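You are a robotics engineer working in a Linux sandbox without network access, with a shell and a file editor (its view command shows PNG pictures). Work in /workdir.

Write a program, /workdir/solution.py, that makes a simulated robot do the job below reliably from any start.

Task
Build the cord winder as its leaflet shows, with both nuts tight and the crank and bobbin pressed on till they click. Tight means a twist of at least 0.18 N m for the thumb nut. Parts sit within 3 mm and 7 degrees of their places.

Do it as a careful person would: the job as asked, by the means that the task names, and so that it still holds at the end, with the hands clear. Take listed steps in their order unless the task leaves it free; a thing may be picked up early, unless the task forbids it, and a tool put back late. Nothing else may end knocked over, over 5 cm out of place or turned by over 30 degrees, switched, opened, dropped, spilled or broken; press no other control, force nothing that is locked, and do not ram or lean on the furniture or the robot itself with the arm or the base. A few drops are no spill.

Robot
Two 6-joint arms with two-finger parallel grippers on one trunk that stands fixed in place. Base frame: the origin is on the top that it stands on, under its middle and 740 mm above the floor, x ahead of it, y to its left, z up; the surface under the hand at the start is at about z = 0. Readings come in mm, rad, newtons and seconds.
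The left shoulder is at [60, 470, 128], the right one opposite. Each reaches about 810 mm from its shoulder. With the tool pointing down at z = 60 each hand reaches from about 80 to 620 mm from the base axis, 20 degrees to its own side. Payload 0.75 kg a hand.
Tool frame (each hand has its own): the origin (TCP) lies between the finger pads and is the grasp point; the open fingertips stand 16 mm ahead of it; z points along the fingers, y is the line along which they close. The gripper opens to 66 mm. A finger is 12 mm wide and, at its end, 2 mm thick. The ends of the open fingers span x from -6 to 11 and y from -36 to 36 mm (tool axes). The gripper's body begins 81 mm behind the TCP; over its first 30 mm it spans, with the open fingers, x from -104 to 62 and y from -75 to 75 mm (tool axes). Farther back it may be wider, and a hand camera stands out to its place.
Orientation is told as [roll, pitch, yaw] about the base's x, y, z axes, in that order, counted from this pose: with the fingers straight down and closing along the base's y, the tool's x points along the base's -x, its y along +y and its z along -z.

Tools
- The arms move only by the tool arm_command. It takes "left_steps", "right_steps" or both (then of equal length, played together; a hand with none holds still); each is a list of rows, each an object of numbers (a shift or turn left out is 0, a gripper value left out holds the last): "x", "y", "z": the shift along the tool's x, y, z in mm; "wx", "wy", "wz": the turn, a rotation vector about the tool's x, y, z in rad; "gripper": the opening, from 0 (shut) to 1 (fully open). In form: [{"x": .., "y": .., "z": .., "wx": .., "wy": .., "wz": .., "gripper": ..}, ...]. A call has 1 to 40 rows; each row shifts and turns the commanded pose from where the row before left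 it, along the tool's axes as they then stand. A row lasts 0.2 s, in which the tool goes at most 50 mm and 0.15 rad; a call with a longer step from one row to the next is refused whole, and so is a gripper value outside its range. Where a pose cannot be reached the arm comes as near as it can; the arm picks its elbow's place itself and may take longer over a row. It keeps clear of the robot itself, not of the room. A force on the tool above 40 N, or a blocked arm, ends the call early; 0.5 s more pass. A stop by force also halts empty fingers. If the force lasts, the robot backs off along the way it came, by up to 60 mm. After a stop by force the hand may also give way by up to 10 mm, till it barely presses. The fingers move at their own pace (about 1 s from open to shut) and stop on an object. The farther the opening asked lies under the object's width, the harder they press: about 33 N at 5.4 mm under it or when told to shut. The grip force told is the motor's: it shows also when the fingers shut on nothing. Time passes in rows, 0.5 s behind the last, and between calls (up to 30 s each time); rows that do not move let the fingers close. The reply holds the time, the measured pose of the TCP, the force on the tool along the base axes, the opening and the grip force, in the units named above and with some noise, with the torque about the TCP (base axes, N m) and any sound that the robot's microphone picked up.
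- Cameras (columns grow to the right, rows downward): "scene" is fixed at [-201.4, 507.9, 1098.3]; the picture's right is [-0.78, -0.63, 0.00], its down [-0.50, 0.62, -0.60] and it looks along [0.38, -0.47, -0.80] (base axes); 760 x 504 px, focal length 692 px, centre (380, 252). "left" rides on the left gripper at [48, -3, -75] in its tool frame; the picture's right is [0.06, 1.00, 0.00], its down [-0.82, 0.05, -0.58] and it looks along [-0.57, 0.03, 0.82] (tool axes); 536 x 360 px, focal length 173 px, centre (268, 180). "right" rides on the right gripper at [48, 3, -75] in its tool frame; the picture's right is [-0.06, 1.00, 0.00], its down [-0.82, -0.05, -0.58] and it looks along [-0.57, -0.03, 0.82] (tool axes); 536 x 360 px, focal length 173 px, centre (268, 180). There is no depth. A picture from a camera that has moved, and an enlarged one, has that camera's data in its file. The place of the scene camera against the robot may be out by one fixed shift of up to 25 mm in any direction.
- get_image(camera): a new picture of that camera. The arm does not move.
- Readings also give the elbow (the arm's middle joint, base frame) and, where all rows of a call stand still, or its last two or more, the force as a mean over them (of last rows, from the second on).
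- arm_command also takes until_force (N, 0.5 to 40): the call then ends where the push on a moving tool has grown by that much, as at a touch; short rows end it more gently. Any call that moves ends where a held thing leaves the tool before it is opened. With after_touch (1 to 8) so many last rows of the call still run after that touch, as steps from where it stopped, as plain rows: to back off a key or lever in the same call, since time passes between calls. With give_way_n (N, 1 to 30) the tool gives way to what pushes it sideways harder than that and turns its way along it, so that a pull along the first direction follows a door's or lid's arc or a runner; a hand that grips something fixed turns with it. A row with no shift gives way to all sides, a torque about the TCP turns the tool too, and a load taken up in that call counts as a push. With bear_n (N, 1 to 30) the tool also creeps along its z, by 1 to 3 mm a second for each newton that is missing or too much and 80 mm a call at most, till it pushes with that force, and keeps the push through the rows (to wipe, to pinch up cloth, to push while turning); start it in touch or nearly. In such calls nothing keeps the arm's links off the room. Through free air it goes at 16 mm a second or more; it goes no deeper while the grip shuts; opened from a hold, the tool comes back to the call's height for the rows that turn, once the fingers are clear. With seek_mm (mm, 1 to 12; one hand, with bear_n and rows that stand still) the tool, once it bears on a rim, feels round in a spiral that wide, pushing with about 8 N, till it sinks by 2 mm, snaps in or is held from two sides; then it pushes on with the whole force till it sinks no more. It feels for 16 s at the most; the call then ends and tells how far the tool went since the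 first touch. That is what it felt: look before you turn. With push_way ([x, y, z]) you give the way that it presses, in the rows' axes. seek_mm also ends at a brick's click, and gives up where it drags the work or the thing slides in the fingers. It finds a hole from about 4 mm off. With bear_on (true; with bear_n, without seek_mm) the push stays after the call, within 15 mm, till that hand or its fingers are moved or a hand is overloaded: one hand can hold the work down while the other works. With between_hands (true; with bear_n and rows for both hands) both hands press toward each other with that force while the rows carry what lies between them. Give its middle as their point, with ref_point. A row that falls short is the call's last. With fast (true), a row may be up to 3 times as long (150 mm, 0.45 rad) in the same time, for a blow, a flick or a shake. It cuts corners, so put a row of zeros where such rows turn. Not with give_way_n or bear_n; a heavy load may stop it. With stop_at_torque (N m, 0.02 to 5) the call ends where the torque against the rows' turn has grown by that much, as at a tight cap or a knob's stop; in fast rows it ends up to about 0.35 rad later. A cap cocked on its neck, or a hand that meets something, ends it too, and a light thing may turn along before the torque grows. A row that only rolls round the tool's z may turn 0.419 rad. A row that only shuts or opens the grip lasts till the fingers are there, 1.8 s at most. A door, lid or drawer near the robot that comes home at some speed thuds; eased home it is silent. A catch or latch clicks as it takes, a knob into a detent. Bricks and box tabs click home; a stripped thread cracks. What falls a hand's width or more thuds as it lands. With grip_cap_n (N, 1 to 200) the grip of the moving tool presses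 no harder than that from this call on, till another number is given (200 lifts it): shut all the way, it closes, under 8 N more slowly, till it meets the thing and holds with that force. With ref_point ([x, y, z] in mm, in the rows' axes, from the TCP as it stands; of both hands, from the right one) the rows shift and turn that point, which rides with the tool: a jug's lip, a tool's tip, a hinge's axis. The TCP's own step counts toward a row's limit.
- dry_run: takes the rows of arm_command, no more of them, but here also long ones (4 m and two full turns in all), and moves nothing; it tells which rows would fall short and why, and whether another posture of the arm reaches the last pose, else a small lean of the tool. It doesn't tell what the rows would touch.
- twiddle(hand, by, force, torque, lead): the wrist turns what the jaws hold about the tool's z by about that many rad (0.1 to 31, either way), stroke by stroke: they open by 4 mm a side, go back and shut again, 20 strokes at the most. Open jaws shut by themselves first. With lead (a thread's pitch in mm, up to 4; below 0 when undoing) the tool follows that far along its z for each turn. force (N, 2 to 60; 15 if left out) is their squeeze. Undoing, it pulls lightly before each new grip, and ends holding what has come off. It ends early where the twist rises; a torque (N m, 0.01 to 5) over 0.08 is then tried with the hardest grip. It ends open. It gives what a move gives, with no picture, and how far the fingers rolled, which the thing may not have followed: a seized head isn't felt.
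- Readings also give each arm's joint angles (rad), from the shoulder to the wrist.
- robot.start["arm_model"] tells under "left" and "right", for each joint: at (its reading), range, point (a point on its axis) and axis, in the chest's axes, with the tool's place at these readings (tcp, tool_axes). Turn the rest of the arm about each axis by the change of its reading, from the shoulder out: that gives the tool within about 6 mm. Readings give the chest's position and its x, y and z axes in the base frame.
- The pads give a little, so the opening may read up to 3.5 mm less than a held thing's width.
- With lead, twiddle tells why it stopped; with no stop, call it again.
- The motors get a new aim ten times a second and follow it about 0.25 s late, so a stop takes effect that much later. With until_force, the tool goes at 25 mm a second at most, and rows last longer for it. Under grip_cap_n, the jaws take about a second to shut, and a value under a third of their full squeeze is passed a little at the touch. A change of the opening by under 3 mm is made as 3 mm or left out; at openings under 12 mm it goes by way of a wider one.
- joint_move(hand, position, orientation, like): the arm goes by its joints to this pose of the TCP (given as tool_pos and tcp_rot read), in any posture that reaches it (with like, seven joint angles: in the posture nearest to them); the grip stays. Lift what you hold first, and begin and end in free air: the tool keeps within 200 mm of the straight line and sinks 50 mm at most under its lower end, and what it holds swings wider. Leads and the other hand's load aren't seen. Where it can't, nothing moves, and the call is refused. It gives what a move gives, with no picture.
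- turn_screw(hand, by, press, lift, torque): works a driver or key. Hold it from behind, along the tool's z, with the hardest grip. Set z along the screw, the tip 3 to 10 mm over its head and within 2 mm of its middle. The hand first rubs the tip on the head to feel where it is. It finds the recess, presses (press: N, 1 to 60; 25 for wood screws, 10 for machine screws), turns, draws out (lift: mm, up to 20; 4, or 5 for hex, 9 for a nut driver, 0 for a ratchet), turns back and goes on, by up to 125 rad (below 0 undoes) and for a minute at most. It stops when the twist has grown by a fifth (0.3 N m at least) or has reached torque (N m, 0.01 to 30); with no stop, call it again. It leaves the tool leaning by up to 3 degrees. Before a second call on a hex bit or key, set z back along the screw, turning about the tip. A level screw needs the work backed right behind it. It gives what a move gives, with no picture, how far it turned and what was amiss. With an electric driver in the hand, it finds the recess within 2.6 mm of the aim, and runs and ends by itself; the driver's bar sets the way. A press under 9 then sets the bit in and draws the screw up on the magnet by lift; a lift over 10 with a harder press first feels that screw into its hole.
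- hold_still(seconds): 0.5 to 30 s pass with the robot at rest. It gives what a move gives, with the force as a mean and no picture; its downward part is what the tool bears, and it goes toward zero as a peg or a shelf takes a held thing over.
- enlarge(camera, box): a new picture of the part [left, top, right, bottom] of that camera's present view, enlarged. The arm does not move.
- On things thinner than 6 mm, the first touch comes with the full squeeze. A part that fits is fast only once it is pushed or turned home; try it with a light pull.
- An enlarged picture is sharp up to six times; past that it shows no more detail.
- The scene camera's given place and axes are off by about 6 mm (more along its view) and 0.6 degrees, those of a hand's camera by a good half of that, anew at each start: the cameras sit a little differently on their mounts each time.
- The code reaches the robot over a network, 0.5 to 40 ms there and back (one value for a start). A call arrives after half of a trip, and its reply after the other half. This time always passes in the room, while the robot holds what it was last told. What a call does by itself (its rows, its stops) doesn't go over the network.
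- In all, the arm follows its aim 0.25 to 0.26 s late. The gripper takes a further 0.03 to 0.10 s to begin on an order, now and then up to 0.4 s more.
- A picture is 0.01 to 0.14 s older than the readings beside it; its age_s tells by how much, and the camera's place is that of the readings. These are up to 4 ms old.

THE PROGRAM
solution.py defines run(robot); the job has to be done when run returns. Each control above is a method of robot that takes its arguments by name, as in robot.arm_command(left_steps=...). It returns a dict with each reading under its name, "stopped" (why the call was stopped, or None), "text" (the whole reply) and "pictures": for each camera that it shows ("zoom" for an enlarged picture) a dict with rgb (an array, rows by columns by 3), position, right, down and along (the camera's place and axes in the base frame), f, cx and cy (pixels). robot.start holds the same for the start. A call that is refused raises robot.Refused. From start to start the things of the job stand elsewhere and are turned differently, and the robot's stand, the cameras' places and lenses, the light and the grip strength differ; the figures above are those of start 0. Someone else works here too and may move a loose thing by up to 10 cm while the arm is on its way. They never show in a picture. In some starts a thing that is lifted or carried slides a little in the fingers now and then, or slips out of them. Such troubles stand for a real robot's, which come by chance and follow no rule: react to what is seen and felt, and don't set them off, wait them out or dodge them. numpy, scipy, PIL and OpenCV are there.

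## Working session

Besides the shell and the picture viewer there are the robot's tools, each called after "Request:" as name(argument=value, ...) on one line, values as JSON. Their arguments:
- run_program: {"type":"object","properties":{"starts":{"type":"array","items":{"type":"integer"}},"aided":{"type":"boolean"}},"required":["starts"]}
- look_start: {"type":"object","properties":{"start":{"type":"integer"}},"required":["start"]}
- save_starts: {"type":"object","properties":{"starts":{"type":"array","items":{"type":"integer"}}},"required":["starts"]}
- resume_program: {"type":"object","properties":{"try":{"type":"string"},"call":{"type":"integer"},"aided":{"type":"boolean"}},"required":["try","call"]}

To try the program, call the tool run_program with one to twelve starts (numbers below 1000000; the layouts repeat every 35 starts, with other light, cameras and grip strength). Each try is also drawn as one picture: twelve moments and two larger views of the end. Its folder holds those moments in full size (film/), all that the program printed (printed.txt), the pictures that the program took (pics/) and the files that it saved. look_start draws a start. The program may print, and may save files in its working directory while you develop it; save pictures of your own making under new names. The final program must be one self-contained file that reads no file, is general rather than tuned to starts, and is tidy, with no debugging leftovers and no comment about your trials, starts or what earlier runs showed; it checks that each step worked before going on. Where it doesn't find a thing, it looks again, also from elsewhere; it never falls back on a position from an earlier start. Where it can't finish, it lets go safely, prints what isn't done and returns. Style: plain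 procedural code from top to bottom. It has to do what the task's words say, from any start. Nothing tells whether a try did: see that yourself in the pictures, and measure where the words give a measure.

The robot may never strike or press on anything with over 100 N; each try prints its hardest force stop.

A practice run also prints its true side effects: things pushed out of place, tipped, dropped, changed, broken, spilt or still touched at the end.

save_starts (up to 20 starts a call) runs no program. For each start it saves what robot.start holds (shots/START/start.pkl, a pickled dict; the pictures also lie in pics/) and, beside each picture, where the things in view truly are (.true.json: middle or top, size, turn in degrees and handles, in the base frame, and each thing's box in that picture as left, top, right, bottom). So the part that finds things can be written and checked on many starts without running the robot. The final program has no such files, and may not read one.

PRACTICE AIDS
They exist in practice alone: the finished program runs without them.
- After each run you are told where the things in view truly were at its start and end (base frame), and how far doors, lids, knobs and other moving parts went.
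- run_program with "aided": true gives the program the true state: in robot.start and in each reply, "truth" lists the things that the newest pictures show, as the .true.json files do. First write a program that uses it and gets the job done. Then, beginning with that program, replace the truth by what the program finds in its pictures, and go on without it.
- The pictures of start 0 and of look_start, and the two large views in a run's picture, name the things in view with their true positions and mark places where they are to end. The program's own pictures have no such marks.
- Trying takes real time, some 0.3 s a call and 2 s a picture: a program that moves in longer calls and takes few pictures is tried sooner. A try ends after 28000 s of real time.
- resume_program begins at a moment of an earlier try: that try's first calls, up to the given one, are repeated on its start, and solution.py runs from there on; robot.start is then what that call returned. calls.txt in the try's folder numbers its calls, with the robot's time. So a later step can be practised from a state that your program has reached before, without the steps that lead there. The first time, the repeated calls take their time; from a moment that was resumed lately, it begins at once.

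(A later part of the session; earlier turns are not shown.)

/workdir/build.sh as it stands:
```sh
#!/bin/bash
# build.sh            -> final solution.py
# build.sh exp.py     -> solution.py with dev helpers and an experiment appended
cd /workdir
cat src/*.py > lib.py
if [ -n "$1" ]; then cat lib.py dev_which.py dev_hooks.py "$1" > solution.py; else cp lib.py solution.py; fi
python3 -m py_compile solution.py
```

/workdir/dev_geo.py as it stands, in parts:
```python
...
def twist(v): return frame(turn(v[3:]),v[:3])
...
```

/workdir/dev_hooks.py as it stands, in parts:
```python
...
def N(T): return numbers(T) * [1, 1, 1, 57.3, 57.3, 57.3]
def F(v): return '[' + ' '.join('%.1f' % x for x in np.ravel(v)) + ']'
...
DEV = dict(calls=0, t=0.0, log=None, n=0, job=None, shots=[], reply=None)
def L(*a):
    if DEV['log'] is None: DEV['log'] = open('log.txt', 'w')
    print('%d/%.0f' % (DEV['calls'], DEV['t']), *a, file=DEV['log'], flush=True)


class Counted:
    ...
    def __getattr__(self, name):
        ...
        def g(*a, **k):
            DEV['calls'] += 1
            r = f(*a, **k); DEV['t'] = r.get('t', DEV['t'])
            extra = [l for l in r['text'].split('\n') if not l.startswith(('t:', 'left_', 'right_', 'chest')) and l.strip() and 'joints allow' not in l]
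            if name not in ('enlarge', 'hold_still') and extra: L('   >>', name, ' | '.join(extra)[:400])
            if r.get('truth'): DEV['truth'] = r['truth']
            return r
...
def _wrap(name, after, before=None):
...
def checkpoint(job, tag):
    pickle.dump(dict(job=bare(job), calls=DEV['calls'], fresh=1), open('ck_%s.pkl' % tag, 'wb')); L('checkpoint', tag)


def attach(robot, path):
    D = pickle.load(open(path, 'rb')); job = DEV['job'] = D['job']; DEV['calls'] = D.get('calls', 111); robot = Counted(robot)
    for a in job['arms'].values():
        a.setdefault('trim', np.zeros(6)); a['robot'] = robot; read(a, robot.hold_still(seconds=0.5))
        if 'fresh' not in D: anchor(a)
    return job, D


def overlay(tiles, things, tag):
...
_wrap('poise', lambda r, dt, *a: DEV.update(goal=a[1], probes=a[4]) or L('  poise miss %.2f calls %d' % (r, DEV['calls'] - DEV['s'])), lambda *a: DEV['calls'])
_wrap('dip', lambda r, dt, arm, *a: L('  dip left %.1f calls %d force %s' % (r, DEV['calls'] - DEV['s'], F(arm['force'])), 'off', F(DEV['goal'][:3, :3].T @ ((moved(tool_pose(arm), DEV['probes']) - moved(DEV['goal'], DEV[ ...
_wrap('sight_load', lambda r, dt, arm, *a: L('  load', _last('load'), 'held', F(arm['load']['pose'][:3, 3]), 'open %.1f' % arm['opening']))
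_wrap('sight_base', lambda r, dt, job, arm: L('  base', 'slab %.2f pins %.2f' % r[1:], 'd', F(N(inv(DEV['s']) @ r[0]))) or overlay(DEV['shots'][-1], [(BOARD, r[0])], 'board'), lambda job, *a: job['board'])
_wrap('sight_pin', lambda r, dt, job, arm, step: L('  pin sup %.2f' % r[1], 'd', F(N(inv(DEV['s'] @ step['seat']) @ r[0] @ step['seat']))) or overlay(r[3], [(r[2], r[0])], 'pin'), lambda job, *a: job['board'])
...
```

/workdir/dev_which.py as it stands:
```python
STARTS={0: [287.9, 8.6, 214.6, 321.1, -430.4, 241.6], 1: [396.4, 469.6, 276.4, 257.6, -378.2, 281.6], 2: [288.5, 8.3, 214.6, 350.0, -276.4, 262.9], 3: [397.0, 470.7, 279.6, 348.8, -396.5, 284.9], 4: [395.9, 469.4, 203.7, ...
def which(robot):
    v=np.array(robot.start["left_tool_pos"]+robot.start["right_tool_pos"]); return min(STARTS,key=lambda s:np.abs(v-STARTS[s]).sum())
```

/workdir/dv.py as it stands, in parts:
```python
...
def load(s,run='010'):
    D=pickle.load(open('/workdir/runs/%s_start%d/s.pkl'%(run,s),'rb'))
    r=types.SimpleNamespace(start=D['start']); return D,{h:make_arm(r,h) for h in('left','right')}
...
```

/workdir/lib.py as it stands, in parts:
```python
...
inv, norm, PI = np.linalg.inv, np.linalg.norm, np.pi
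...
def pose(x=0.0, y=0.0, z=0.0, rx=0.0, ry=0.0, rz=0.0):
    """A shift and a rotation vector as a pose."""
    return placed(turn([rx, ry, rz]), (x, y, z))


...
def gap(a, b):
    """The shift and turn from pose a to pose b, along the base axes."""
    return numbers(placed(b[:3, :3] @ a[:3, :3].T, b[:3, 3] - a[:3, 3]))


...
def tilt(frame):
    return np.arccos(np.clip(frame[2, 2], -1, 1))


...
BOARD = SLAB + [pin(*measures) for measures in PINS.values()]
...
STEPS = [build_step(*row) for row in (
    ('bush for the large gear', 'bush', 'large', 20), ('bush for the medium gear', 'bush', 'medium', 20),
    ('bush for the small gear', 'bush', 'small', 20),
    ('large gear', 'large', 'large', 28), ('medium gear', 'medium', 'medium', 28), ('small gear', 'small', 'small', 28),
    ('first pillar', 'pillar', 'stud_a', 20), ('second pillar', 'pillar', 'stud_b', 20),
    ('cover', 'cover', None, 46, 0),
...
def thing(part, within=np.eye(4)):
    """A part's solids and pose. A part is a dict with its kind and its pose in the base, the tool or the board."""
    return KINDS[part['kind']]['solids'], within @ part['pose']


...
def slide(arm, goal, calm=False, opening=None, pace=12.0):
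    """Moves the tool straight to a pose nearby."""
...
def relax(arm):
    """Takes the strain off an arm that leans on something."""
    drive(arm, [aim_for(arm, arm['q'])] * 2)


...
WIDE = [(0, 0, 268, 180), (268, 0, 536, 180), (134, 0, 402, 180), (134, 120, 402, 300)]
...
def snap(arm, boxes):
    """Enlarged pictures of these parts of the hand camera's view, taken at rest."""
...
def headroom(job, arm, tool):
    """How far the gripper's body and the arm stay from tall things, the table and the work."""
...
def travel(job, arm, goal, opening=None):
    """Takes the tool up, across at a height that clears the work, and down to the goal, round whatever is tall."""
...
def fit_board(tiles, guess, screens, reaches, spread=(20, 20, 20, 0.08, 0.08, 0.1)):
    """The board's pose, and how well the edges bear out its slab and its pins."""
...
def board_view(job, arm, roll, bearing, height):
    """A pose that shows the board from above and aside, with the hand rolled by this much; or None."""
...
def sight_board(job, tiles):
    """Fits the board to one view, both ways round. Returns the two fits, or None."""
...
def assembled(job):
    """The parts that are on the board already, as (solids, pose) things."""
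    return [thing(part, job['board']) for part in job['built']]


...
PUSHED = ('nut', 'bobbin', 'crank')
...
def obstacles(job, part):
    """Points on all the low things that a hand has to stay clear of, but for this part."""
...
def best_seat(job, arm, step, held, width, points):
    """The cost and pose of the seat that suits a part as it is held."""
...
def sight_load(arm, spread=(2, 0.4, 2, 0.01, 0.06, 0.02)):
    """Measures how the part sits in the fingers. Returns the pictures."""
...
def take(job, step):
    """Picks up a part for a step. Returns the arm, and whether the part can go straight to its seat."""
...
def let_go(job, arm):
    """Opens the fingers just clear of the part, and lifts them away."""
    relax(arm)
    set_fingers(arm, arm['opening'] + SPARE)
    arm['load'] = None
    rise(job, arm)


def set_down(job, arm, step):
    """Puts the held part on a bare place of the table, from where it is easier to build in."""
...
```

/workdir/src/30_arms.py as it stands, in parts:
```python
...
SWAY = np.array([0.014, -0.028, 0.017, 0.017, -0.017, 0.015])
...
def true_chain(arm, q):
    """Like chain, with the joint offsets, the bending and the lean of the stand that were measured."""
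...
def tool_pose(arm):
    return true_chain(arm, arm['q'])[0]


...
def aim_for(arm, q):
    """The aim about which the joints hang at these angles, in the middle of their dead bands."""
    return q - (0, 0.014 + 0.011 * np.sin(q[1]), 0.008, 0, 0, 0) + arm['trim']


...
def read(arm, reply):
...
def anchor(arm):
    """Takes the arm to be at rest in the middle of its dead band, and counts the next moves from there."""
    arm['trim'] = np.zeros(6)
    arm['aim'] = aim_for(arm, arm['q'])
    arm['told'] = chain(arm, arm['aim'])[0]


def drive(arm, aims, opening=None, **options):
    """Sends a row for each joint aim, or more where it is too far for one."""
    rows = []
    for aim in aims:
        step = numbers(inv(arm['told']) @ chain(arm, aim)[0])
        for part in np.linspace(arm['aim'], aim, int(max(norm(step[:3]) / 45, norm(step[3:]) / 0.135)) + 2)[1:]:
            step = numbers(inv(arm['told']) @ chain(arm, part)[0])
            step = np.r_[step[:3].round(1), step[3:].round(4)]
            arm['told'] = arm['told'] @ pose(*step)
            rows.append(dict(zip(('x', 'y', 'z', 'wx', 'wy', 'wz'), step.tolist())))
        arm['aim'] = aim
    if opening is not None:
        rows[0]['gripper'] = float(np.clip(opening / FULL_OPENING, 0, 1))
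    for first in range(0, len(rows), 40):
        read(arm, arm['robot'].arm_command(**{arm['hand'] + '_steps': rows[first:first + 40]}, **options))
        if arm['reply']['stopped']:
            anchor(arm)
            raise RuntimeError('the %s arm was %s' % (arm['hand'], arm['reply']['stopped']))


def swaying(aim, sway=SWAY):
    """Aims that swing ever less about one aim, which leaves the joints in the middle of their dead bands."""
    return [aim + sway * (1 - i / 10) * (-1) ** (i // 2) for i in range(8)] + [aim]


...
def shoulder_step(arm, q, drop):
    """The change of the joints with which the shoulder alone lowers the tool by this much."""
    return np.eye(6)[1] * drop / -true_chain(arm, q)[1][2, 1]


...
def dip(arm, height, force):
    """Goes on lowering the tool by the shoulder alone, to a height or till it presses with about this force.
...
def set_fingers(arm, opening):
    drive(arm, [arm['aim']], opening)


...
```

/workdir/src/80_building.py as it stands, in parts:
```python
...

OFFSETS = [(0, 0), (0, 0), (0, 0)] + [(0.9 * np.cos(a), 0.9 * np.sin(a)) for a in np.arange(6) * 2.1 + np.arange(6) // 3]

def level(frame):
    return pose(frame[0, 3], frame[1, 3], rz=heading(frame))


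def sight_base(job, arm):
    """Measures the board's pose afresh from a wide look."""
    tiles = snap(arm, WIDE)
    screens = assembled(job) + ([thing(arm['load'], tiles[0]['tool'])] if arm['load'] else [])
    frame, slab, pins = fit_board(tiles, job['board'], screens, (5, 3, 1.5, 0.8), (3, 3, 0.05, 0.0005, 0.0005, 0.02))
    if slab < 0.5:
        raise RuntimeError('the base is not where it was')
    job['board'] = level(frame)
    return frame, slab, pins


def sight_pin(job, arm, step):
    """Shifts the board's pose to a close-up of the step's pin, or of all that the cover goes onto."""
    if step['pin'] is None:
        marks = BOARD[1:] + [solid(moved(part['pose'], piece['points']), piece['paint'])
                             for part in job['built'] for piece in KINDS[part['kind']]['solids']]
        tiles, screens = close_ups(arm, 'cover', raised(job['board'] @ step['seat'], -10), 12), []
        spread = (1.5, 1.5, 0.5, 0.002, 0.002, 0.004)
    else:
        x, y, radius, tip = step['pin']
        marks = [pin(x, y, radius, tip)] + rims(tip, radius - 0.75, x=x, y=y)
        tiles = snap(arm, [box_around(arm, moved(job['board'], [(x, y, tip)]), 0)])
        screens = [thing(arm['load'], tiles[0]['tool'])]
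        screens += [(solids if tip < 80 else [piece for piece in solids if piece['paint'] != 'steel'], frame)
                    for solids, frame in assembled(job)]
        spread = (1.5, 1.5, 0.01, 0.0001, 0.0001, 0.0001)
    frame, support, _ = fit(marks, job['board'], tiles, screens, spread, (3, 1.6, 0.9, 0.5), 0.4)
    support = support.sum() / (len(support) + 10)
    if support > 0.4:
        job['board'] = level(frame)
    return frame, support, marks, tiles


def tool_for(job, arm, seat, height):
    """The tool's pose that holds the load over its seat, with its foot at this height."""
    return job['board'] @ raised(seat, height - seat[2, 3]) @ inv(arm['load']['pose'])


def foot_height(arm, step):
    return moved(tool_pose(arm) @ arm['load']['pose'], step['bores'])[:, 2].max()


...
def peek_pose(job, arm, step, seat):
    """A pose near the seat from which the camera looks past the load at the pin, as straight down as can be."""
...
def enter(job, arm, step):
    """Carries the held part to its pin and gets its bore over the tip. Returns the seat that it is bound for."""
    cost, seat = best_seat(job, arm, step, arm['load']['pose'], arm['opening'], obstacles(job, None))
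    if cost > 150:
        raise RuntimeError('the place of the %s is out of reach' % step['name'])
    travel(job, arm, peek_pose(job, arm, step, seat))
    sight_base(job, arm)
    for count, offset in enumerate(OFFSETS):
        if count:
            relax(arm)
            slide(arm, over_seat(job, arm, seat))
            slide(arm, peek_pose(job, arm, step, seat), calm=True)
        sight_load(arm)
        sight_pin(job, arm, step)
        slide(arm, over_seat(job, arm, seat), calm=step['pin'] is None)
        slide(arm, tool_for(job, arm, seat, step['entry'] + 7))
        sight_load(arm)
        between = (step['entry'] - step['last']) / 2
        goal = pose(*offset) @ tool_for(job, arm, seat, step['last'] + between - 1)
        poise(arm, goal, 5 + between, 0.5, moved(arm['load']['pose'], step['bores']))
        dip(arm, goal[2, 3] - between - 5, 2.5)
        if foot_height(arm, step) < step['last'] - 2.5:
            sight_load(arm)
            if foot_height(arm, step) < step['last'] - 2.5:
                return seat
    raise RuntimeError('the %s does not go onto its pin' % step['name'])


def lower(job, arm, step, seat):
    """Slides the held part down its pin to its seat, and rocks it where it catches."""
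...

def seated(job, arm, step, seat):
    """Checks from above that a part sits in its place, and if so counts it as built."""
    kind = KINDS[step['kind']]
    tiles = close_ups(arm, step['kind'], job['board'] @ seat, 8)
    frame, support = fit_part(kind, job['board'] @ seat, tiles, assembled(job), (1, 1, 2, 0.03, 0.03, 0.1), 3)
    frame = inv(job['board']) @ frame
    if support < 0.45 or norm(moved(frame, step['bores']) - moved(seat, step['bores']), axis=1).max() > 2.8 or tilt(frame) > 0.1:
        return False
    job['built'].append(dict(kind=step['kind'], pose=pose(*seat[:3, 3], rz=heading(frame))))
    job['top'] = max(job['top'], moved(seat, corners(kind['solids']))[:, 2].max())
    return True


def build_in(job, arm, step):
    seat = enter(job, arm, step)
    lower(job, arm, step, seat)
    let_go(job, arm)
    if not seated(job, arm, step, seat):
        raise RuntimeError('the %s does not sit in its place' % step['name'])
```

```bash
cd /workdir && python3 - <<'EOF'
import re
s=open('src/30_arms.py').read()
old=s[s.index("    for first in range(0, len(rows), 40):"):s.index("def swaying")]
s=s.replace(old,"""    send(arm, rows)


""")
s=s.replace('''def drive(arm, aims, opening=None, **options):''','''def send(arm, rows):
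    for first in range(0, len(rows), 40):
        read(arm, arm['robot'].arm_command(**{arm['hand'] + '_steps': rows[first:first + 40]}))
        if arm['reply']['stopped']:
            anchor(arm)
            raise RuntimeError('the %s arm was %s' % (arm['hand'], arm['reply']['stopped']))


def roll(arm, angle):
    """Turns the wrist alone. Returns the twist about the upright that it then meets, in N m."""
    count = int(abs(angle) / 0.4) + 1
    each = round(angle / count, 4)
    arm['aim'] = arm['aim'] + np.eye(6)[5] * each * count
    arm['told'] = arm['told'] @ pose(rz=each * count)
    send(arm, [dict(wz=each)] * count)
    return arm['reply'][arm['hand'] + '_moment'][2]


def drive(arm, aims, opening=None):''')
open('src/30_arms.py','w').write(s)

s=open('src/80_building.py').read()
s=s.replace('''def seated(job''','''def swing_room(job, arm):
    """The two angles between which the wrist can roll with the hand clear of everything tall."""
    ends = []
    for way in -1, 1:
        q = arm['q'].copy()
        while way * q[5] < 2.75 and headroom(job, arm, true_chain(arm, q + np.eye(6)[5] * 0.1 * way)[0]) > 5:
            q[5] += 0.1 * way
        ends.append(q[5])
    return ends


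def screw_on(job, arm, step):
    """Runs the held nut down its stud stroke by stroke, and goes on till the fingers slip round it."""
    first, last = swing_room(job, arm)
    width, twists, slipped = arm['opening'], [], []
    dip(arm, tool_pose(arm)[2, 3] - 2, 2)
    for _ in range(int(70 / max(last - first, 1)) + 1):
        while arm['q'][5] < last - 0.15:
            twists.append(roll(arm, min(0.15 if slipped else 1.1, last - arm['q'][5])))
            met = twists[-1] - np.median(twists[:15])
            slipped = slipped + [met] if met > 0.1 or len(slipped) > 2 else []
            if len(slipped) >= 14 and np.sort(slipped)[-3:].mean() > TIGHT + 0.02:
                return np.sort(slipped)[-3:].mean()
        set_fingers(arm, width + 10)
        roll(arm, first - arm['q'][5])
        drop = foot_height(arm, step) - max(step['last'] - 6 - len(twists) / 5.5, step['seat'][2, 3])
        drive(arm, swaying(aim_for(arm, arm['q'] + shoulder_step(arm, arm['q'], drop)), SWAY / 2))
        set_fingers(arm, 0)
        if abs(arm['opening'] - width) > 3:
            raise RuntimeError('the %s is off its stud' % step['name'])
    raise RuntimeError('the %s does not get tight' % step['name'])


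def seated(job''')
s=s.replace("OFFSETS =","TIGHT = 0.18\nOFFSETS =")
open('src/80_building.py','w').write(s)
EOF
python3 - <<'EOF'
import json,glob,numpy as np
for s in range(20):
    f=glob.glob('/workdir/shots/%d/pics/*scene*.true.json'%s)
    if not f: continue
    d=json.load(open(f[0])); d=d if isinstance(d,list) else d.get('things',d)
    b=[x for x in d if 'base' in x['name']][0]
    c=np.array(b['centre'][:2]); a=np.radians(b['yaw']); u=np.array([np.cos(a),np.sin(a)])
    print(s,c,b['yaw'],(c-118*u).round(),(c+72*u).round(),(c+110*u).round())
EOF
```

```text
0 [280. -74.] 93.0 [ 286. -192.] [276.  -2.] [274.  36.]
1 [278. -64.] -91.0 [280.  54.] [ 277. -136.] [ 276. -174.]
2 [284. -79.] 86.0 [ 276. -197.] [289.  -7.] [292.  31.]
3 [ 332. -133.] -86.0 [324. -15.] [ 337. -205.] [ 340. -243.]
4 [283. -52.] -93.0 [289.  66.] [ 279. -124.] [ 277. -162.]
5 [341. -52.] -89.0 [339.  66.] [ 342. -124.] [ 343. -162.]
6 [295. -61.] -90.0 [295.  57.] [ 295. -133.] [ 295. -171.]
7 [267. -66.] -96.0 [279.  51.] [ 259. -138.] [ 256. -175.]
8 [ 308. -103.] -90.0 [308.  15.] [ 308. -175.] [ 308. -213.]
9 [ 288. -139.] -85.0 [278. -21.] [ 294. -211.] [ 298. -249.]
10 [ 340. -159.] -92.0 [344. -41.] [ 337. -231.] [ 336. -269.]
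11 [ 315. -128.] -89.0 [313. -10.] [ 316. -200.] [ 317. -238.]
12 [ 271. -130.] -90.0 [271. -12.] [ 271. -202.] [ 271. -240.]
13 [ 307. -159.] -87.0 [301. -41.] [ 311. -231.] [ 313. -269.]
14 [ 241. -136.] 35.0 [ 144. -204.] [300. -95.] [331. -73.]
15 [ 321. -130.] -90.0 [321. -12.] [ 321. -202.] [ 321. -240.]
16 [ 292. -123.] -93.0 [298.  -5.] [ 288. -195.] [ 286. -233.]
17 [286. -75.] -94.0 [294.  43.] [ 281. -147.] [ 278. -185.]
18 [ 321. -130.] -90.0 [321. -12.] [ 321. -202.] [ 321. -240.]
19 [282. -52.] -89.0 [280.  66.] [ 283. -124.] [ 284. -162.]
```

```bash
cd /workdir && python3 - <<'EOF'
s=open('src/80_building.py').read()
old=s[s.index("def sight_base"):s.index("def sight_pin")]
new='''def sight_base(job, arm):
    """Measures the board's pose afresh from where the hand is. Returns whether it is found about where it was."""
    tiles = snap(arm, WIDE)
    screens = assembled(job) + ([thing(arm['load'], tiles[0]['tool'])] if arm['load'] else [])
    fits = []
    for x, y in (0, 0), (5, 5), (-5, -5), (5, -5), (-5, 5):
        fits.append(fit_board(tiles, job['board'] @ pose(x, y), screens, (5, 3, 1.5, 0.8), (3, 3, 0.05, 0.0005, 0.0005, 0.02)))
        frame, slab, pins = max(fits, key=lambda result: result[1] + result[2] / 2)
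        if slab > 0.75 and norm(gap(frame, job['board'])[:3]) < 2:
            break
    if slab > 0.55:
        job['board'] = level(frame)
    return slab > 0.55


def seek_base(job, arm):
    """Looks for a board that is not where it was, from high above and from several sides."""
    for number, roll in enumerate((0, 1.5, -1.5, 2.6, -2.6)):
        goal = board_view(job, arm, roll, 2.4 * number, 280)
        if goal is not None:
            travel(job, arm, goal)
            both = sight_board(job, snap(arm, WIDE))
            if both:
                job['board'] = level(both[0][0])
                return
    raise RuntimeError('the base is not to be seen')


'''
s=s.replace(old,new)
old=s[s.index("    cost, seat = best_seat(job, arm, step, arm['load']"):s.index("    for count, offset in enumerate(OFFSETS)")]
new='''    for again in range(3):
        cost, seat = best_seat(job, arm, step, arm['load']['pose'], arm['opening'], obstacles(job, None))
        if cost > 150:
            raise RuntimeError('the place of the %s is out of reach' % step['name'])
        travel(job, arm, peek_pose(job, arm, step, seat))
        if sight_base(job, arm):
            break
        seek_base(job, arm)
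'''
s=s.replace(old,new)
old=s[s.index("def build_in"):]
new='''def build_in(job, arm, step):
    seat = enter(job, arm, step)
    if step['kind'] == 'nut':
        screw_on(job, arm, step)
    else:
        lower(job, arm, step, seat)
    let_go(job, arm)
    if step['kind'] in PUSHED:
        sight_base(job, arm)
    if not seated(job, arm, step, seat):
        raise RuntimeError('the %s does not sit in its place' % step['name'])
'''
s=s.replace(old,new)
open('src/80_building.py','w').write(s)

s=open('dev_hooks.py').read()
import re
i=s.index("_wrap('sight_base'"); j=s.index("\n",i)
s=s[:i]+'''def _fit_board(r, dt, *a): DEV.setdefault('fb', []).append(r)
_wrap('fit_board', _fit_board)
_wrap('sight_base', lambda r, dt, job, arm: L('  base', r, ' '.join('%.2f/%.2f' % f[1:] for f in DEV['fb']), 'd', F(N(inv(DEV['s']) @ job['board'])[[0, 1, 5]])) or overlay(DEV['shots'][-1], [(BOARD, job['board'])], 'board'), lambda job, *a: DEV.update(fb=[]) or job['board'])
_wrap('seek_base', lambda r, dt, job, arm: L('  seek', F(N(job['board'])[[0, 1, 5]])))
_wrap('roll', lambda r, dt, arm, a: DEV.setdefault('tw', []).append('%.0f' % (100 * r) if a > 0 else '|%.0f|' % tool_pose(arm)[2, 3]))
_wrap('screw_on', lambda r, dt, *a: L('  screwed', r, ' '.join(DEV['tw'])), lambda *a: DEV.update(tw=[]))'''+s[j:]
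s=s.replace("not in ('enlarge', 'hold_still')","not in ('enlarge', 'hold_still', 'get_image')")
open('dev_hooks.py','w').write(s)
EOF
cat > exp.py <<'EOF'


def show(arm, tag):
    L(tag, F(tool_pose(arm)[:3, 3]), 'tilt %.1f' % (180 - 57.3 * tilt(tool_pose(arm))), 'open %.1f' % arm['opening'], 'f', F(arm['force']))


def fetch(job, step):
    arm, direct = take(job, step)
    while not direct:
        set_down(job, arm, step)
        checkpoint(job, str(DEV['calls']))
        arm, direct = take(job, step)
    return arm


def run(robot):
    job, D = attach(robot, '/workdir/runs/022_start2/ck_688.pkl')
    step, seat, arm = STEPS[9], job['seat'], job['arms'][job['hand']]
    screw_on(job, arm, step)
    let_go(job, arm)
    sight_base(job, arm)
    seated(job, arm, step, seat)
    step = STEPS[10]
    build_in(job, fetch(job, step), step)
    checkpoint(job, str(DEV['calls']))
    step = STEPS[11]
    arm = fetch(job, step)
    seat = enter(job, arm, step)
    for k in range(8):
        before = foot_height(arm, step)
        slide(arm, tool_for(job, arm, seat, max(before - 6, seat[2, 3] - 1.5)), pace=6)
        show(arm, 'foot %.1f' % (foot_height(arm, step) - seat[2, 3]))
        if foot_height(arm, step) > before - 1: break
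    job['seat'] = seat; job['hand'] = arm['hand']
    checkpoint(job, str(DEV['calls']))
    for k in range(14):
        drive(arm, [arm['aim'] + shoulder_step(arm, arm['q'], 2)] * 2)
        show(arm, 'foot %.1f' % (foot_height(arm, step) - seat[2, 3]))
        if 'click' in arm['reply']['text'] or arm['force'][2] > 32: break
    relax(arm)
    sight_load(arm)
    show(arm, 'foot %.1f' % (foot_height(arm, step) - seat[2, 3]))
    L(arm['reply'].keys())
EOF
./build.sh exp.py
```

```text
(no output)
```

Request:
resume_program(try="runs/022_start2", call=688)

```text
start 2: the program crashed; ended at 1049 s after 69 calls; force stops 0; side effects: cw nut1 is still touched; picture: runs/026_start2/film.png
truly, at the start (base frame, mm): winder base middle [284.0, -79.0, 33.0], turned 86.0 degrees; white bush middle [64.0, -330.0, 4.0], turned -68.0 degrees; white bush middle [69.0, -129.0, 4.0], turned 162.0 degrees; white bush middle [394.0, -274.0, 4.0], turned -113.0 degrees; large gear middle [255.0, 254.0, 27.0], turned -5.0 degrees; medium gear middle [323.0, 117.0, 9.0], turned -89.0 degrees; small gear middle [448.0, 153.0, 28.0], turned 24.0 degrees; black pillar middle [90.0, -292.0, 13.0], turned -150.0 degrees; black pillar middle [329.0, -438.0, 13.0], turned -58.0 degrees; gear cover middle [409.0, -79.0, 15.0], turned -87.0 degrees; cord spool middle [255.0, -264.0, 25.0], turned 95.0 degrees; cord guide middle [264.0, 166.0, 28.0], turned -69.0 degrees; thumb nut middle [178.0, -108.0, 7.0], turned -108.0 degrees; thumb nut middle [156.0, -334.0, 7.0], turned -126.0 degrees; crank middle [203.0, 134.0, 10.0], turned -20.0 degrees; empty bobbin middle [372.0, -364.0, 15.0], turned 176.0 degrees
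truly, at the end (base frame, mm): winder base middle [279.0, -72.0, 33.0], turned 84.0 degrees; large gear middle [272.0, -135.0, 55.0], turned -141.0 degrees; medium gear middle [278.0, -77.0, 37.0], turned 32.0 degrees; small gear middle [282.0, -41.0, 56.0], turned -97.0 degrees; black pillar middle [287.0, 0.0, 33.0], turned 25.0 degrees; black pillar middle [266.0, -189.0, 33.0], turned 23.0 degrees; gear cover middle [276.0, -95.0, 49.0], turned 84.0 degrees; cord spool middle [255.0, -264.0, 25.0], turned 95.0 degrees; cord guide middle [264.0, 166.0, 28.0], turned -69.0 degrees; thumb nut middle [266.0, -189.0, 58.0], turned 16.0 degrees; thumb nut middle [156.0, -334.0, 7.0], turned -126.0 degrees; crank middle [203.0, 134.0, 10.0], turned -20.0 degrees; empty bobbin middle [372.0, -364.0, 15.0], turned 176.0 degrees; cover rest middle [409.0, -82.0, 6.0], turned -87.0 degrees; pink peg bar middle [286.0, 374.0, 13.0], turned -92.0 degrees; pink peg bar middle [236.0, 378.0, 13.0], turned -87.0 degrees
Traceback (most recent call last):
  File "solution.py", line 1784, in run
    screw_on(job, arm, step)
    ~~~~~~~~^^^^^^^^^^^^^^^^
  File "solution.py", line 1698, in g
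    try: r = f(*a, **k)
             ~^^^^^^^^^
  File "solution.py", line 1620, in screw_on
    twists.append(roll(arm, min(0.15 if slipped else 1.1, last - arm['q'][5])))
                  ~~~~^^^^^^^^^^^^^^^^^^^^^^^^^^^^^^^^^^^^^^^^^^^^^^^^^^^^^^^^
  File "solution.py", line 1698, in g
    try: r = f(*a, **k)
             ~^^^^^^^^^
  File "solution.py", line 365, in roll
    send(arm, [dict(wz=each)] * count)
    ~~~~^^^^^^^^^^^^^^^^^^^^^^^^^^^^^^
  File "solution.py", line 356, in send
    raise RuntimeError('the %s arm was %s' % (arm['hand'], arm['reply']['stopped']))
RuntimeError: the right arm was stopped in row 2 (right hand): the held thing left the tool; the commanded pose is now the measured one
```

```bash
cd /workdir && cat runs/026_start2/log.txt | cut -c1-400; tail -5 runs/026_start2/printed.txt
```

```text
691/952   dip left 2.0 calls 1 force [-1.2 -1.2 6.7] off 
700/966   shut to 24.6 force 30.8
709/979   shut to 24.6 force 30.7
718/992   shut to 24.6 force 31.1
727/1006   shut to 24.4 force 30.8
736/1019   shut to 24.6 force 31.0
745/1032   shut to 24.4 force 30.9
754/1046   shut to 24.4 force 31.5
757/1049    >> arm_command stopped in row 2 (right hand): the held thing left the tool; the commanded pose is now the measured one
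757/1049 !! roll the right arm was stopped in row 2 (right hand): the held thing left the tool; the commanded pose is now the measured one
    send(arm, [dict(wz=each)] * count)
    ~~~~^^^^^^^^^^^^^^^^^^^^^^^^^^^^^^
  File "solution.py", line 356, in send
    raise RuntimeError('the %s arm was %s' % (arm['hand'], arm['reply']['stopped']))
RuntimeError: the right arm was stopped in row 2 (right hand): the held thing left the tool; the commanded pose is now the measured one
```

```bash
cd /workdir && python3 - <<'EOF'
s=open('src/80_building.py').read()
old=s[s.index("def screw_on"):s.index("def seated")]
new='''def screw_on(job, arm, step):
    """Runs the held nut down its stud stroke by stroke, and goes on till the fingers slip round it."""
    first, last = swing_room(job, arm)
    width, twists, slipped = arm['opening'], [], []
    height = tool_pose(arm)[2, 3] - foot_height(arm, step) + step['seat'][2, 3]
    for _ in range(int(70 / max(last - first, 1)) + 1):
        while arm['q'][5] < last - 0.15:
            twists.append(roll(arm, min(0.15 if slipped else 1.1, last - arm['q'][5])))
            met = twists[-1] - np.median(twists[:15])
            slipped = slipped + [met] if met > 0.1 or len(slipped) > 2 else []
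            if len(slipped) >= 14 and np.sort(slipped)[-3:].mean() > TIGHT + 0.02:
                return np.sort(slipped)[-3:].mean()
            if arm['reply']['stopped']:
                break
        set_fingers(arm, width + 10)
        dip(arm, height + 0.7, 0)
        roll(arm, first - arm['q'][5])
        set_fingers(arm, 0)
        if abs(arm['opening'] - width) > 3:
            raise RuntimeError('the %s is off its stud' % step['name'])
    raise RuntimeError('the %s does not get tight' % step['name'])


'''
s=s.replace(old,new)
open('src/80_building.py','w').write(s)
s=open('src/30_arms.py').read()
old=s[s.index("def send("):s.index("def drive(")]
new='''def send(arm, rows):
    """Plays some rows. Returns why they were stopped, if they were."""
    for first in range(0, len(rows), 40):
        read(arm, arm['robot'].arm_command(**{arm['hand'] + '_steps': rows[first:first + 40]}))
        if arm['reply']['stopped']:
            anchor(arm)
            break
    return arm['reply']['stopped']


def roll(arm, angle):
    """Turns the wrist alone. Returns the twist about the upright that it then meets, in N m."""
    count = int(abs(angle) / 0.4) + 1
    each = round(angle / count, 4)
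    arm['aim'] = arm['aim'] + np.eye(6)[5] * each * count
    arm['told'] = arm['told'] @ pose(rz=each * count)
    send(arm, [dict(wz=each)] * count)
    return arm['reply'][arm['hand'] + '_moment'][2]


'''
s=s.replace(old,new)
s=s.replace("""    send(arm, rows)


def swaying""","""    if send(arm, rows):
        raise RuntimeError('the %s arm was %s' % (arm['hand'], arm['reply']['stopped']))


def swaying""")
open('src/30_arms.py','w').write(s)
s=open('dev_hooks.py').read()
s=s.replace("""'%.0f' % (100 * r) if a > 0 else '|%.0f|' % tool_pose(arm)[2, 3]""","""'%.0f' % (100 * r) + ('(stop %.1f)' % arm['opening'] if arm['reply']['stopped'] else '') if a > 0 else '|%s|' % F(tool_pose(arm)[:3, 3])""")
open('dev_hooks.py','w').write(s)
EOF
./build.sh exp.py
```

```text
(no output)
```

Request:
resume_program(try="runs/022_start2", call=688)

```text
start 2: the program crashed; ended at 1040 s after 67 calls; force stops 0; side effects: none; picture: runs/027_start2/film.png
truly, at the start (base frame, mm): winder base middle [284.0, -79.0, 33.0], turned 86.0 degrees; white bush middle [64.0, -330.0, 4.0], turned -68.0 degrees; white bush middle [69.0, -129.0, 4.0], turned 162.0 degrees; white bush middle [394.0, -274.0, 4.0], turned -113.0 degrees; large gear middle [255.0, 254.0, 27.0], turned -5.0 degrees; medium gear middle [323.0, 117.0, 9.0], turned -89.0 degrees; small gear middle [448.0, 153.0, 28.0], turned 24.0 degrees; black pillar middle [90.0, -292.0, 13.0], turned -150.0 degrees; black pillar middle [329.0, -438.0, 13.0], turned -58.0 degrees; gear cover middle [409.0, -79.0, 15.0], turned -87.0 degrees; cord spool middle [255.0, -264.0, 25.0], turned 95.0 degrees; cord guide middle [264.0, 166.0, 28.0], turned -69.0 degrees; thumb nut middle [178.0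, -108.0, 7.0], turned -108.0 degrees; thumb nut middle [156.0, -334.0, 7.0], turned -126.0 degrees; crank middle [203.0, 134.0, 10.0], turned -20.0 degrees; empty bobbin middle [372.0, -364.0, 15.0], turned 176.0 degrees
truly, at the end (base frame, mm): winder base middle [274.0, -68.0, 33.0], turned 81.0 degrees; large gear middle [264.0, -130.0, 55.0], turned -143.0 degrees; medium gear middle [274.0, -73.0, 37.0], turned 29.0 degrees; small gear middle [280.0, -37.0, 56.0], turned -99.0 degrees; black pillar middle [286.0, 4.0, 33.0], turned 22.0 degrees; black pillar middle [255.0, -184.0, 33.0], turned 19.0 degrees; gear cover middle [270.0, -91.0, 49.0], turned 81.0 degrees; cord spool middle [255.0, -264.0, 25.0], turned 95.0 degrees; cord guide middle [264.0, 166.0, 28.0], turned -69.0 degrees; thumb nut middle [255.0, -184.0, 58.0], turned 10.0 degrees; thumb nut middle [156.0, -334.0, 7.0], turned -126.0 degrees; crank middle [203.0, 134.0, 10.0], turned -20.0 degrees; empty bobbin middle [372.0, -364.0, 15.0], turned 176.0 degrees; cover rest middle [409.0, -82.0, 6.0], turned -87.0 degrees; pink peg bar middle [286.0, 374.0, 13.0], turned -92.0 degrees; pink peg bar middle [236.0, 378.0, 13.0], turned -87.0 degrees
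Traceback (most recent call last):
  File "solution.py", line 1788, in run
    screw_on(job, arm, step)
    ~~~~~~~~^^^^^^^^^^^^^^^^
  File "solution.py", line 1702, in g
    try: r = f(*a, **k)
             ~^^^^^^^^^
  File "solution.py", line 1635, in screw_on
    raise RuntimeError('the %s is off its stud' % step['name'])
RuntimeError: the first thumb nut is off its stud
```

```bash
cd /workdir && cat runs/027_start2/log.txt | grep -v "shut to 24" | cut -c1-500; tail -3 runs/027_start2/printed.txt
```

```text
698/960   dip left 2.3 calls 2 force [-2.8 -3.3 -0.2] off 
707/972   dip left 0.8 calls 1 force [-2.8 -2.5 0.4] off 
715/984   dip left 0.1 calls 0 force [-3.6 -3.3 -0.8] off 
723/995   dip left 0.1 calls 0 force [-1.9 -2.4 -1.2] off 
731/1006   dip left 0.0 calls 0 force [0.6 -0.5 -0.1] off 
739/1017   dip left -0.2 calls 0 force [-1.2 -0.9 -0.3] off 
747/1028   dip left -0.5 calls 0 force [-2.0 -3.3 -0.6] off 
752/1036    >> arm_command stopped in row 3 (right hand): the held thing left the tool; the commanded pose is now the measured one
753/1037   dip left 0.1 calls 0 force [-1.8 -2.2 -0.9] off 
755/1040   shut to 0.0 force 23.4
755/1040 !! screw_on the first thumb nut is off its stud
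  File "solution.py", line 1635, in screw_on
    raise RuntimeError('the %s is off its stud' % step['name'])
RuntimeError: the first thumb nut is off its stud
```

```bash
cd /workdir && python3 - <<'EOF'
s=open('src/80_building.py').read()
old=s[s.index("def screw_on"):s.index("def seated")]
new='''def regrip(arm, height, angle):
    """Opens the fingers round a nut, brings them to a height and the wrist to an angle, and shuts them again."""
    set_fingers(arm, arm['load']['opening'] + 10)
    dip(arm, height, 0)
    roll(arm, angle - arm['q'][5])
    set_fingers(arm, 0)
    if abs(arm['opening'] - arm['load']['opening']) > 3:
        raise RuntimeError('the fingers have lost the nut')


def screw_on(job, arm, step):
    """Runs the held nut down its stud stroke by stroke, and tightens it in small steps while measuring the twist.

    Fingers that slip far round a tight nut roll off it, so they take a new grip after every few such steps.
    """
    first, last = swing_room(job, arm)
    rest = foot_height(arm, step) - step['seat'][2, 3]
    height, free_run = tool_pose(arm)[2, 3] - rest + 0.7, (min(rest, THREAD) - 1.2) * 2 * PI / PITCH
    turned, strained, twists = 0.0, 0, []
    while turned < 70 and strained < 25:
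        angle = 0.07 if strained else 1.05 if turned < free_run else 0.27
        if arm['q'][5] + angle > last + 0.2 or arm['reply']['stopped']:
            regrip(arm, height, first)
        elif strained and strained % 4 == 0:
            regrip(arm, height, arm['q'][5] + (PI / 2 if arm['q'][5] < first + PI / 2 else -PI / 2))
        twists.append(roll(arm, angle))
        turned += angle
        met = np.array(twists) - min(np.median(twists[:20]), 0.12)
        strained = strained + 1 if met[-1] > 0.09 else 0
        if strained >= 6 and np.sort(met[-strained:])[-3:].mean() > TIGHT + (0.09 if strained < 16 else 0.02):
            return np.sort(met[-strained:])[-3:].mean()
    raise RuntimeError('the %s does not get tight' % step['name'])


'''
s=s.replace(old,new).replace("TIGHT = 0.18\n","TIGHT, PITCH, THREAD = 0.18, 1.0, 6.0\n")
open('src/80_building.py','w').write(s)
s=open('dev_hooks.py').read()
s=s.replace("_wrap('dip', lambda r, dt, arm, *a: L(","_wrap('dip', lambda r, dt, arm, *a: a[1] and L(")
open('dev_hooks.py','w').write(s)
EOF
./build.sh exp.py
```

```text
(no output)
```

Request:
resume_program(try="runs/022_start2", call=688)

```text
start 2: the program ran to its end; ended at 1375 s after 367 calls; force stops 0; side effects: cw bobbin is still touched; picture: runs/028_start2/film.png
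truly, at the start (base frame, mm): winder base middle [284.0, -79.0, 33.0], turned 86.0 degrees; white bush middle [64.0, -330.0, 4.0], turned -68.0 degrees; white bush middle [69.0, -129.0, 4.0], turned 162.0 degrees; white bush middle [394.0, -274.0, 4.0], turned -113.0 degrees; large gear middle [255.0, 254.0, 27.0], turned -5.0 degrees; medium gear middle [323.0, 117.0, 9.0], turned -89.0 degrees; small gear middle [448.0, 153.0, 28.0], turned 24.0 degrees; black pillar middle [90.0, -292.0, 13.0], turned -150.0 degrees; black pillar middle [329.0, -438.0, 13.0], turned -58.0 degrees; gear cover middle [409.0, -79.0, 15.0], turned -87.0 degrees; cord spool middle [255.0, -264.0, 25.0], turned 95.0 degrees; cord guide middle [264.0, 166.0, 28.0], turned -69.0 degrees; thumb nut middle [178.0, -108.0, 7.0], turned -108.0 degrees; thumb nut middle [156.0, -334.0, 7.0], turned -126.0 degrees; crank middle [203.0, 134.0, 10.0], turned -20.0 degrees; empty bobbin middle [372.0, -364.0, 15.0], turned 176.0 degrees
truly, at the end (base frame, mm): winder base middle [281.0, -81.0, 33.0], turned 87.0 degrees; large gear middle [277.0, -144.0, 55.0], turned -138.0 degrees; medium gear middle [280.0, -86.0, 37.0], turned 35.0 degrees; small gear middle [283.0, -50.0, 56.0], turned -94.0 degrees; black pillar middle [285.0, -9.0, 33.0], turned 28.0 degrees; black pillar middle [274.0, -199.0, 33.0], turned 25.0 degrees; gear cover middle [279.0, -105.0, 49.0], turned 87.0 degrees; cord spool middle [255.0, -264.0, 25.0], turned 95.0 degrees; cord guide middle [264.0, 166.0, 28.0], turned -69.0 degrees; thumb nut middle [274.0, -199.0, 58.0], turned 18.0 degrees; thumb nut middle [285.0, -9.0, 58.0], turned -76.0 degrees; crank middle [203.0, 134.0, 10.0], turned -20.0 degrees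; empty bobbin middle [284.0, -49.0, 70.0], turned -89.0 degrees; cover rest middle [409.0, -82.0, 6.0], turned -87.0 degrees; pink peg bar middle [286.0, 374.0, 13.0], turned -92.0 degrees; pink peg bar middle [236.0, 378.0, 13.0], turned -87.0 degrees
```

```bash
cd /workdir && cat runs/028_start2/log.txt | grep -v "shut to 24" | cut -c1-600
```

```text
795/1062   screwed 0.2866666666666667 5 6 5 1 |[280.0 -198.5 75.3]| 1 5 2 11 2 |[279.7 -198.3 74.6]| 4 4 4 4 9 |[279.2 -198.3 73.1]| 6 9 1 2 6 |[279.8 -199.0 72.5]| -1 7 -1 4 4 1 -2 |[278.9 -199.1 72.3]| 2 0 -2 -3 1 2 7 2 0 11 7 5 -2 4 5 3 4 2 1 4 6 |[279.0 -199.0 71.9]| 4 3 -3 -2 -3 2 4 7 5 6 4 2 6 7 5 1 2 -4 0 6 1 |[278.9 -198.5 71.8]| 0 1 15 13 29 38 26 31 -4 15 18
804/1069   base True 0.85/0.46 0.75/0.34 0.46/0.11 0.38/0.25 0.85/0.46 d [-1.2 2.0 -0.3]
806/1070  seated True sup 0.68 d [0.4 -0.3 -0.9 0.2 0.1 1.4]
806/1070 choose second thumb nut [159.9 -335.1 6.2] score 1.48 right lean 11 relay 0s
809/1076  find ('[0.6 0.6 -1.0]', 'sup 0.61 score 1.53')
815/1088   poise miss 1.04 calls 2
818/1091   dip left 0.0 calls 3 force [-0.9 -2.5 0.7] off [0.0 1.5
823/1097   load sup 0.64 d [-0.3 -0.4 -0.1 -1.5 1.6 0.4] held [-1.3 -0.2 20.5] open 24.6
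826/1104   load sup 0.64 d [-0.1 0.0 -0.1 -0.3 0.5 0.1] held [-1.3 -0.1 20.5] open 24.6
828/1107   dip left 5.5 calls 1 force [-0.1 -1.4 0.2] off [-50.3 -229.5 -
832/1113 checkpoint 832
832/1113 choose second thumb nut [358.5 -461.7 6.5] score 1.50 right lean -0 direct 0s
835/1119  find ('[0.4 -0.6 -1.0]', 'sup 0.65 score 1.56')
841/1131   poise miss 0.58 calls 2
843/1133   dip left -0.3 calls 2 force [-3.5 0.8 1.7] off [-0.4 0.0
848/1139   load sup 0.71 d [-0.1 -0.1 0.0 -0.1 -0.2 0.0] held [0.6 -0.1 19.7] open 24.8
854/1148   base True 0.83/0.72 d [-0.8 -0.2 0.0]
856/1149   load sup 0.69 d [0.0 0.1 -0.1 -0.0 -0.0 -0.0] held [0.5 -0.1 19.8] open 24.8
858/1150   pin sup 0.55 d [-0.2 -0.1 0.0 -0.0 -0.0 -0.0]
862/1155   load sup 0.70 d [-0.0 0.1 -0.1 0.0 0.0 0.0] held [0.5 -0.1 19.9] open 24.8
865/1164   poise miss 0.43 calls 3
869/1167   dip left -0.2 calls 4 force [-2.7 -6.2 -0.7] off [-0.3 0.4
871/1168   load sup 0.69 d [0.0 0.1 -0.0 0.2 0.0 -0.1] held [0.4 -0.1 19.9] open 24.8
871/1168   entered nut right off [-0.4 0.4] tilt 0.3
980/1286   screwed 0.3166666666666667 -1 6 3 |[289.9 -10.2 74.3]| 3 3 4 2 5 |[289.1 -9.6 72.5]| 7 7 0 4 1 |[288.4 -10.1 70.8]| 5 3 2 -2 3 |[289.1 -9.5 70.5]| 2 3 6 2 -1 4 5 6 4 |[288.6 -9.0 70.1]| 1 -3 1 0 0 2 3 5 -2 4 3 4 3 5 2 7 1 4 4 5 -2 |[288.3 -10.2 70.5]| 2 2 0 -1 1 4 5 1 4 3 3 8 5 5 6 7 4 -1 3 3 3 |[288.8 -10.2 70.2]| 1 2 4 -4 -2 4 4 10 26 29 33 31 |[288.5 -9.2 69.3]| 37 34
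989/1292   base True 0.83/0.69 d [0.3 1.9 0.7]
991/1293  seated True sup 0.70 d [-0.6 0.3 -1.2 -0.3 0.3 -0.9]
991/1293 checkpoint 991
991/1293 choose bobbin [377.1 -364.0 15.3] score 1.63 right lean -0 direct 1s
994/1301  find ('[-0.5 -0.5 0.8]', 'sup 0.70 score 1.66')
1001/1316   poise miss 0.71 calls 3
1004/1318   dip left 0.2 calls 3 force [-0.1 -0.2 2.8] off [0.9 -1.3 
1005/1320   shut to 36.3 force 30.6
1009/1325   load sup 0.75 d [0.1 0.0 0.7 -0.2 -0.1 -0.3] held [0.9 -0.0 36.0] open 36.3
1015/1333   base True 0.84/0.70 d [0.3 -0.2 -0.0]
1017/1334   load sup 0.76 d [-0.0 -0.0 0.1 0.1 0.0 -0.0] held [0.9 -0.0 35.9] open 36.3
1019/1336   pin sup 0.49 d [0.1 0.4 0.0 -0.0 0.0 0.0]
1023/1340   load sup 0.76 d [-0.0 0.0 0.0 0.1 0.0 -0.0] held [0.9 -0.1 35.9] open 36.3
1025/1346   poise miss 0.31 calls 2
1031/1351   dip left 0.7 calls 6 force [0.8 0.4 3.8] off [0.1 -0.7
1033/1352   load sup 0.76 d [-0.0 0.0 -0.0 0.0 0.0 0.0] held [0.8 -0.1 35.9] open 36.3
1033/1352   entered bobbin right off [0.2 -0.7] tilt 0.5
1034/1354 foot 14.6 [284.1 -49.9 104.5] tilt 0.2 open 36.3 f [4.0 7.3 -1.3]
1035/1355 foot 10.7 [284.1 -50.2 100.6] tilt 0.3 open 36.3 f [-3.9 -7.2 -1.8]
1036/1357 foot 6.5 [284.3 -49.7 96.4] tilt 0.3 open 36.3 f [-1.3 -1.7 -1.9]
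1037/1358 foot 2.5 [284.2 -50.5 92.4] tilt 0.3 open 36.3 f [-2.5 -4.7 -2.5]
1038/1360 foot 2.1 [284.7 -49.9 92.0] tilt 0.4 open 36.3 f [-1.0 -3.9 1.3]
1038/1360 checkpoint 1038
1039/1361 foot 2.2 [284.7 -49.8 92.1] tilt 0.4 open 36.3 f [-3.3 -5.2 2.0]
1040/1362 foot 2.1 [284.8 -49.8 92.0] tilt 0.5 open 36.3 f [0.6 0.3 6.2]
1041/1363 foot 2.0 [285.0 -49.8 91.9] tilt 0.5 open 36.3 f [0.6 -1.4 8.1]
1042/1364 foot 2.0 [285.1 -49.8 91.9] tilt 0.5 open 36.3 f [-2.2 -5.2 9.6]
1043/1364 foot 1.9 [285.5 -49.7 91.8] tilt 0.6 open 36.3 f [-3.3 -6.0 10.4]
1044/1365 foot 1.9 [285.6 -49.7 91.8] tilt 0.6 open 36.3 f [-2.6 -6.6 11.6]
1045/1366 foot 1.6 [286.0 -49.4 91.5] tilt 0.5 open 36.1 f [-5.2 -9.9 14.3]
1046/1367 foot 1.7 [286.0 -49.2 91.6] tilt 0.5 open 36.1 f [-2.5 -7.1 16.0]
1047/1368 foot 1.6 [286.1 -49.2 91.5] tilt 0.5 open 36.3 f [-3.9 -7.5 18.4]
1048/1369 foot 1.4 [286.3 -48.5 91.3] tilt 0.3 open 36.1 f [-5.2 -10.8 17.8]
1049/1370 foot 1.3 [286.3 -48.5 91.3] tilt 0.2 open 36.1 f [-2.5 -8.3 21.6]
1050/1371 foot 1.3 [286.4 -48.4 91.2] tilt 0.3 open 36.1 f [-3.0 -5.0 23.1]
1051/1372    >> arm_command heard: snap
1051/1372 foot 0.3 [286.5 -48.4 90.3] tilt 0.3 open 36.1 f [-0.6 -2.2 24.4]
1052/1373 foot -0.3 [286.9 -48.2 89.6] tilt 0.2 open 36.1 f [-6.9 -12.9 22.5]
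1055/1375   load sup 0.74 d [-1.3 -1.1 1.5 -2.0 2.0 0.2] held [-0.7 0.7 34.4] open 36.1
1055/1375 foot 1.5 [286.9 -48.3 89.9] tilt 0.2 open 36.1 f [1.9 3.6 3.8]
1055/1375 dict_keys(['stopped', 'text', 't', 'left_tool_pos', 'left_tcp_rot', 'left_contact_force', 'left_mean force', 'left_moment', 'left_opening', 'left_grip_force', 'left_joint angles', 'left_elbow', 'right_tool_pos', 'right_tcp_rot', 'right_contact_force', 'right_mean force', 'right_moment', 'right_opening', 'right_grip_force', 'right_joint angles', 'right_elbow', 'chest position', 'chest axes', 'pictures'])
```

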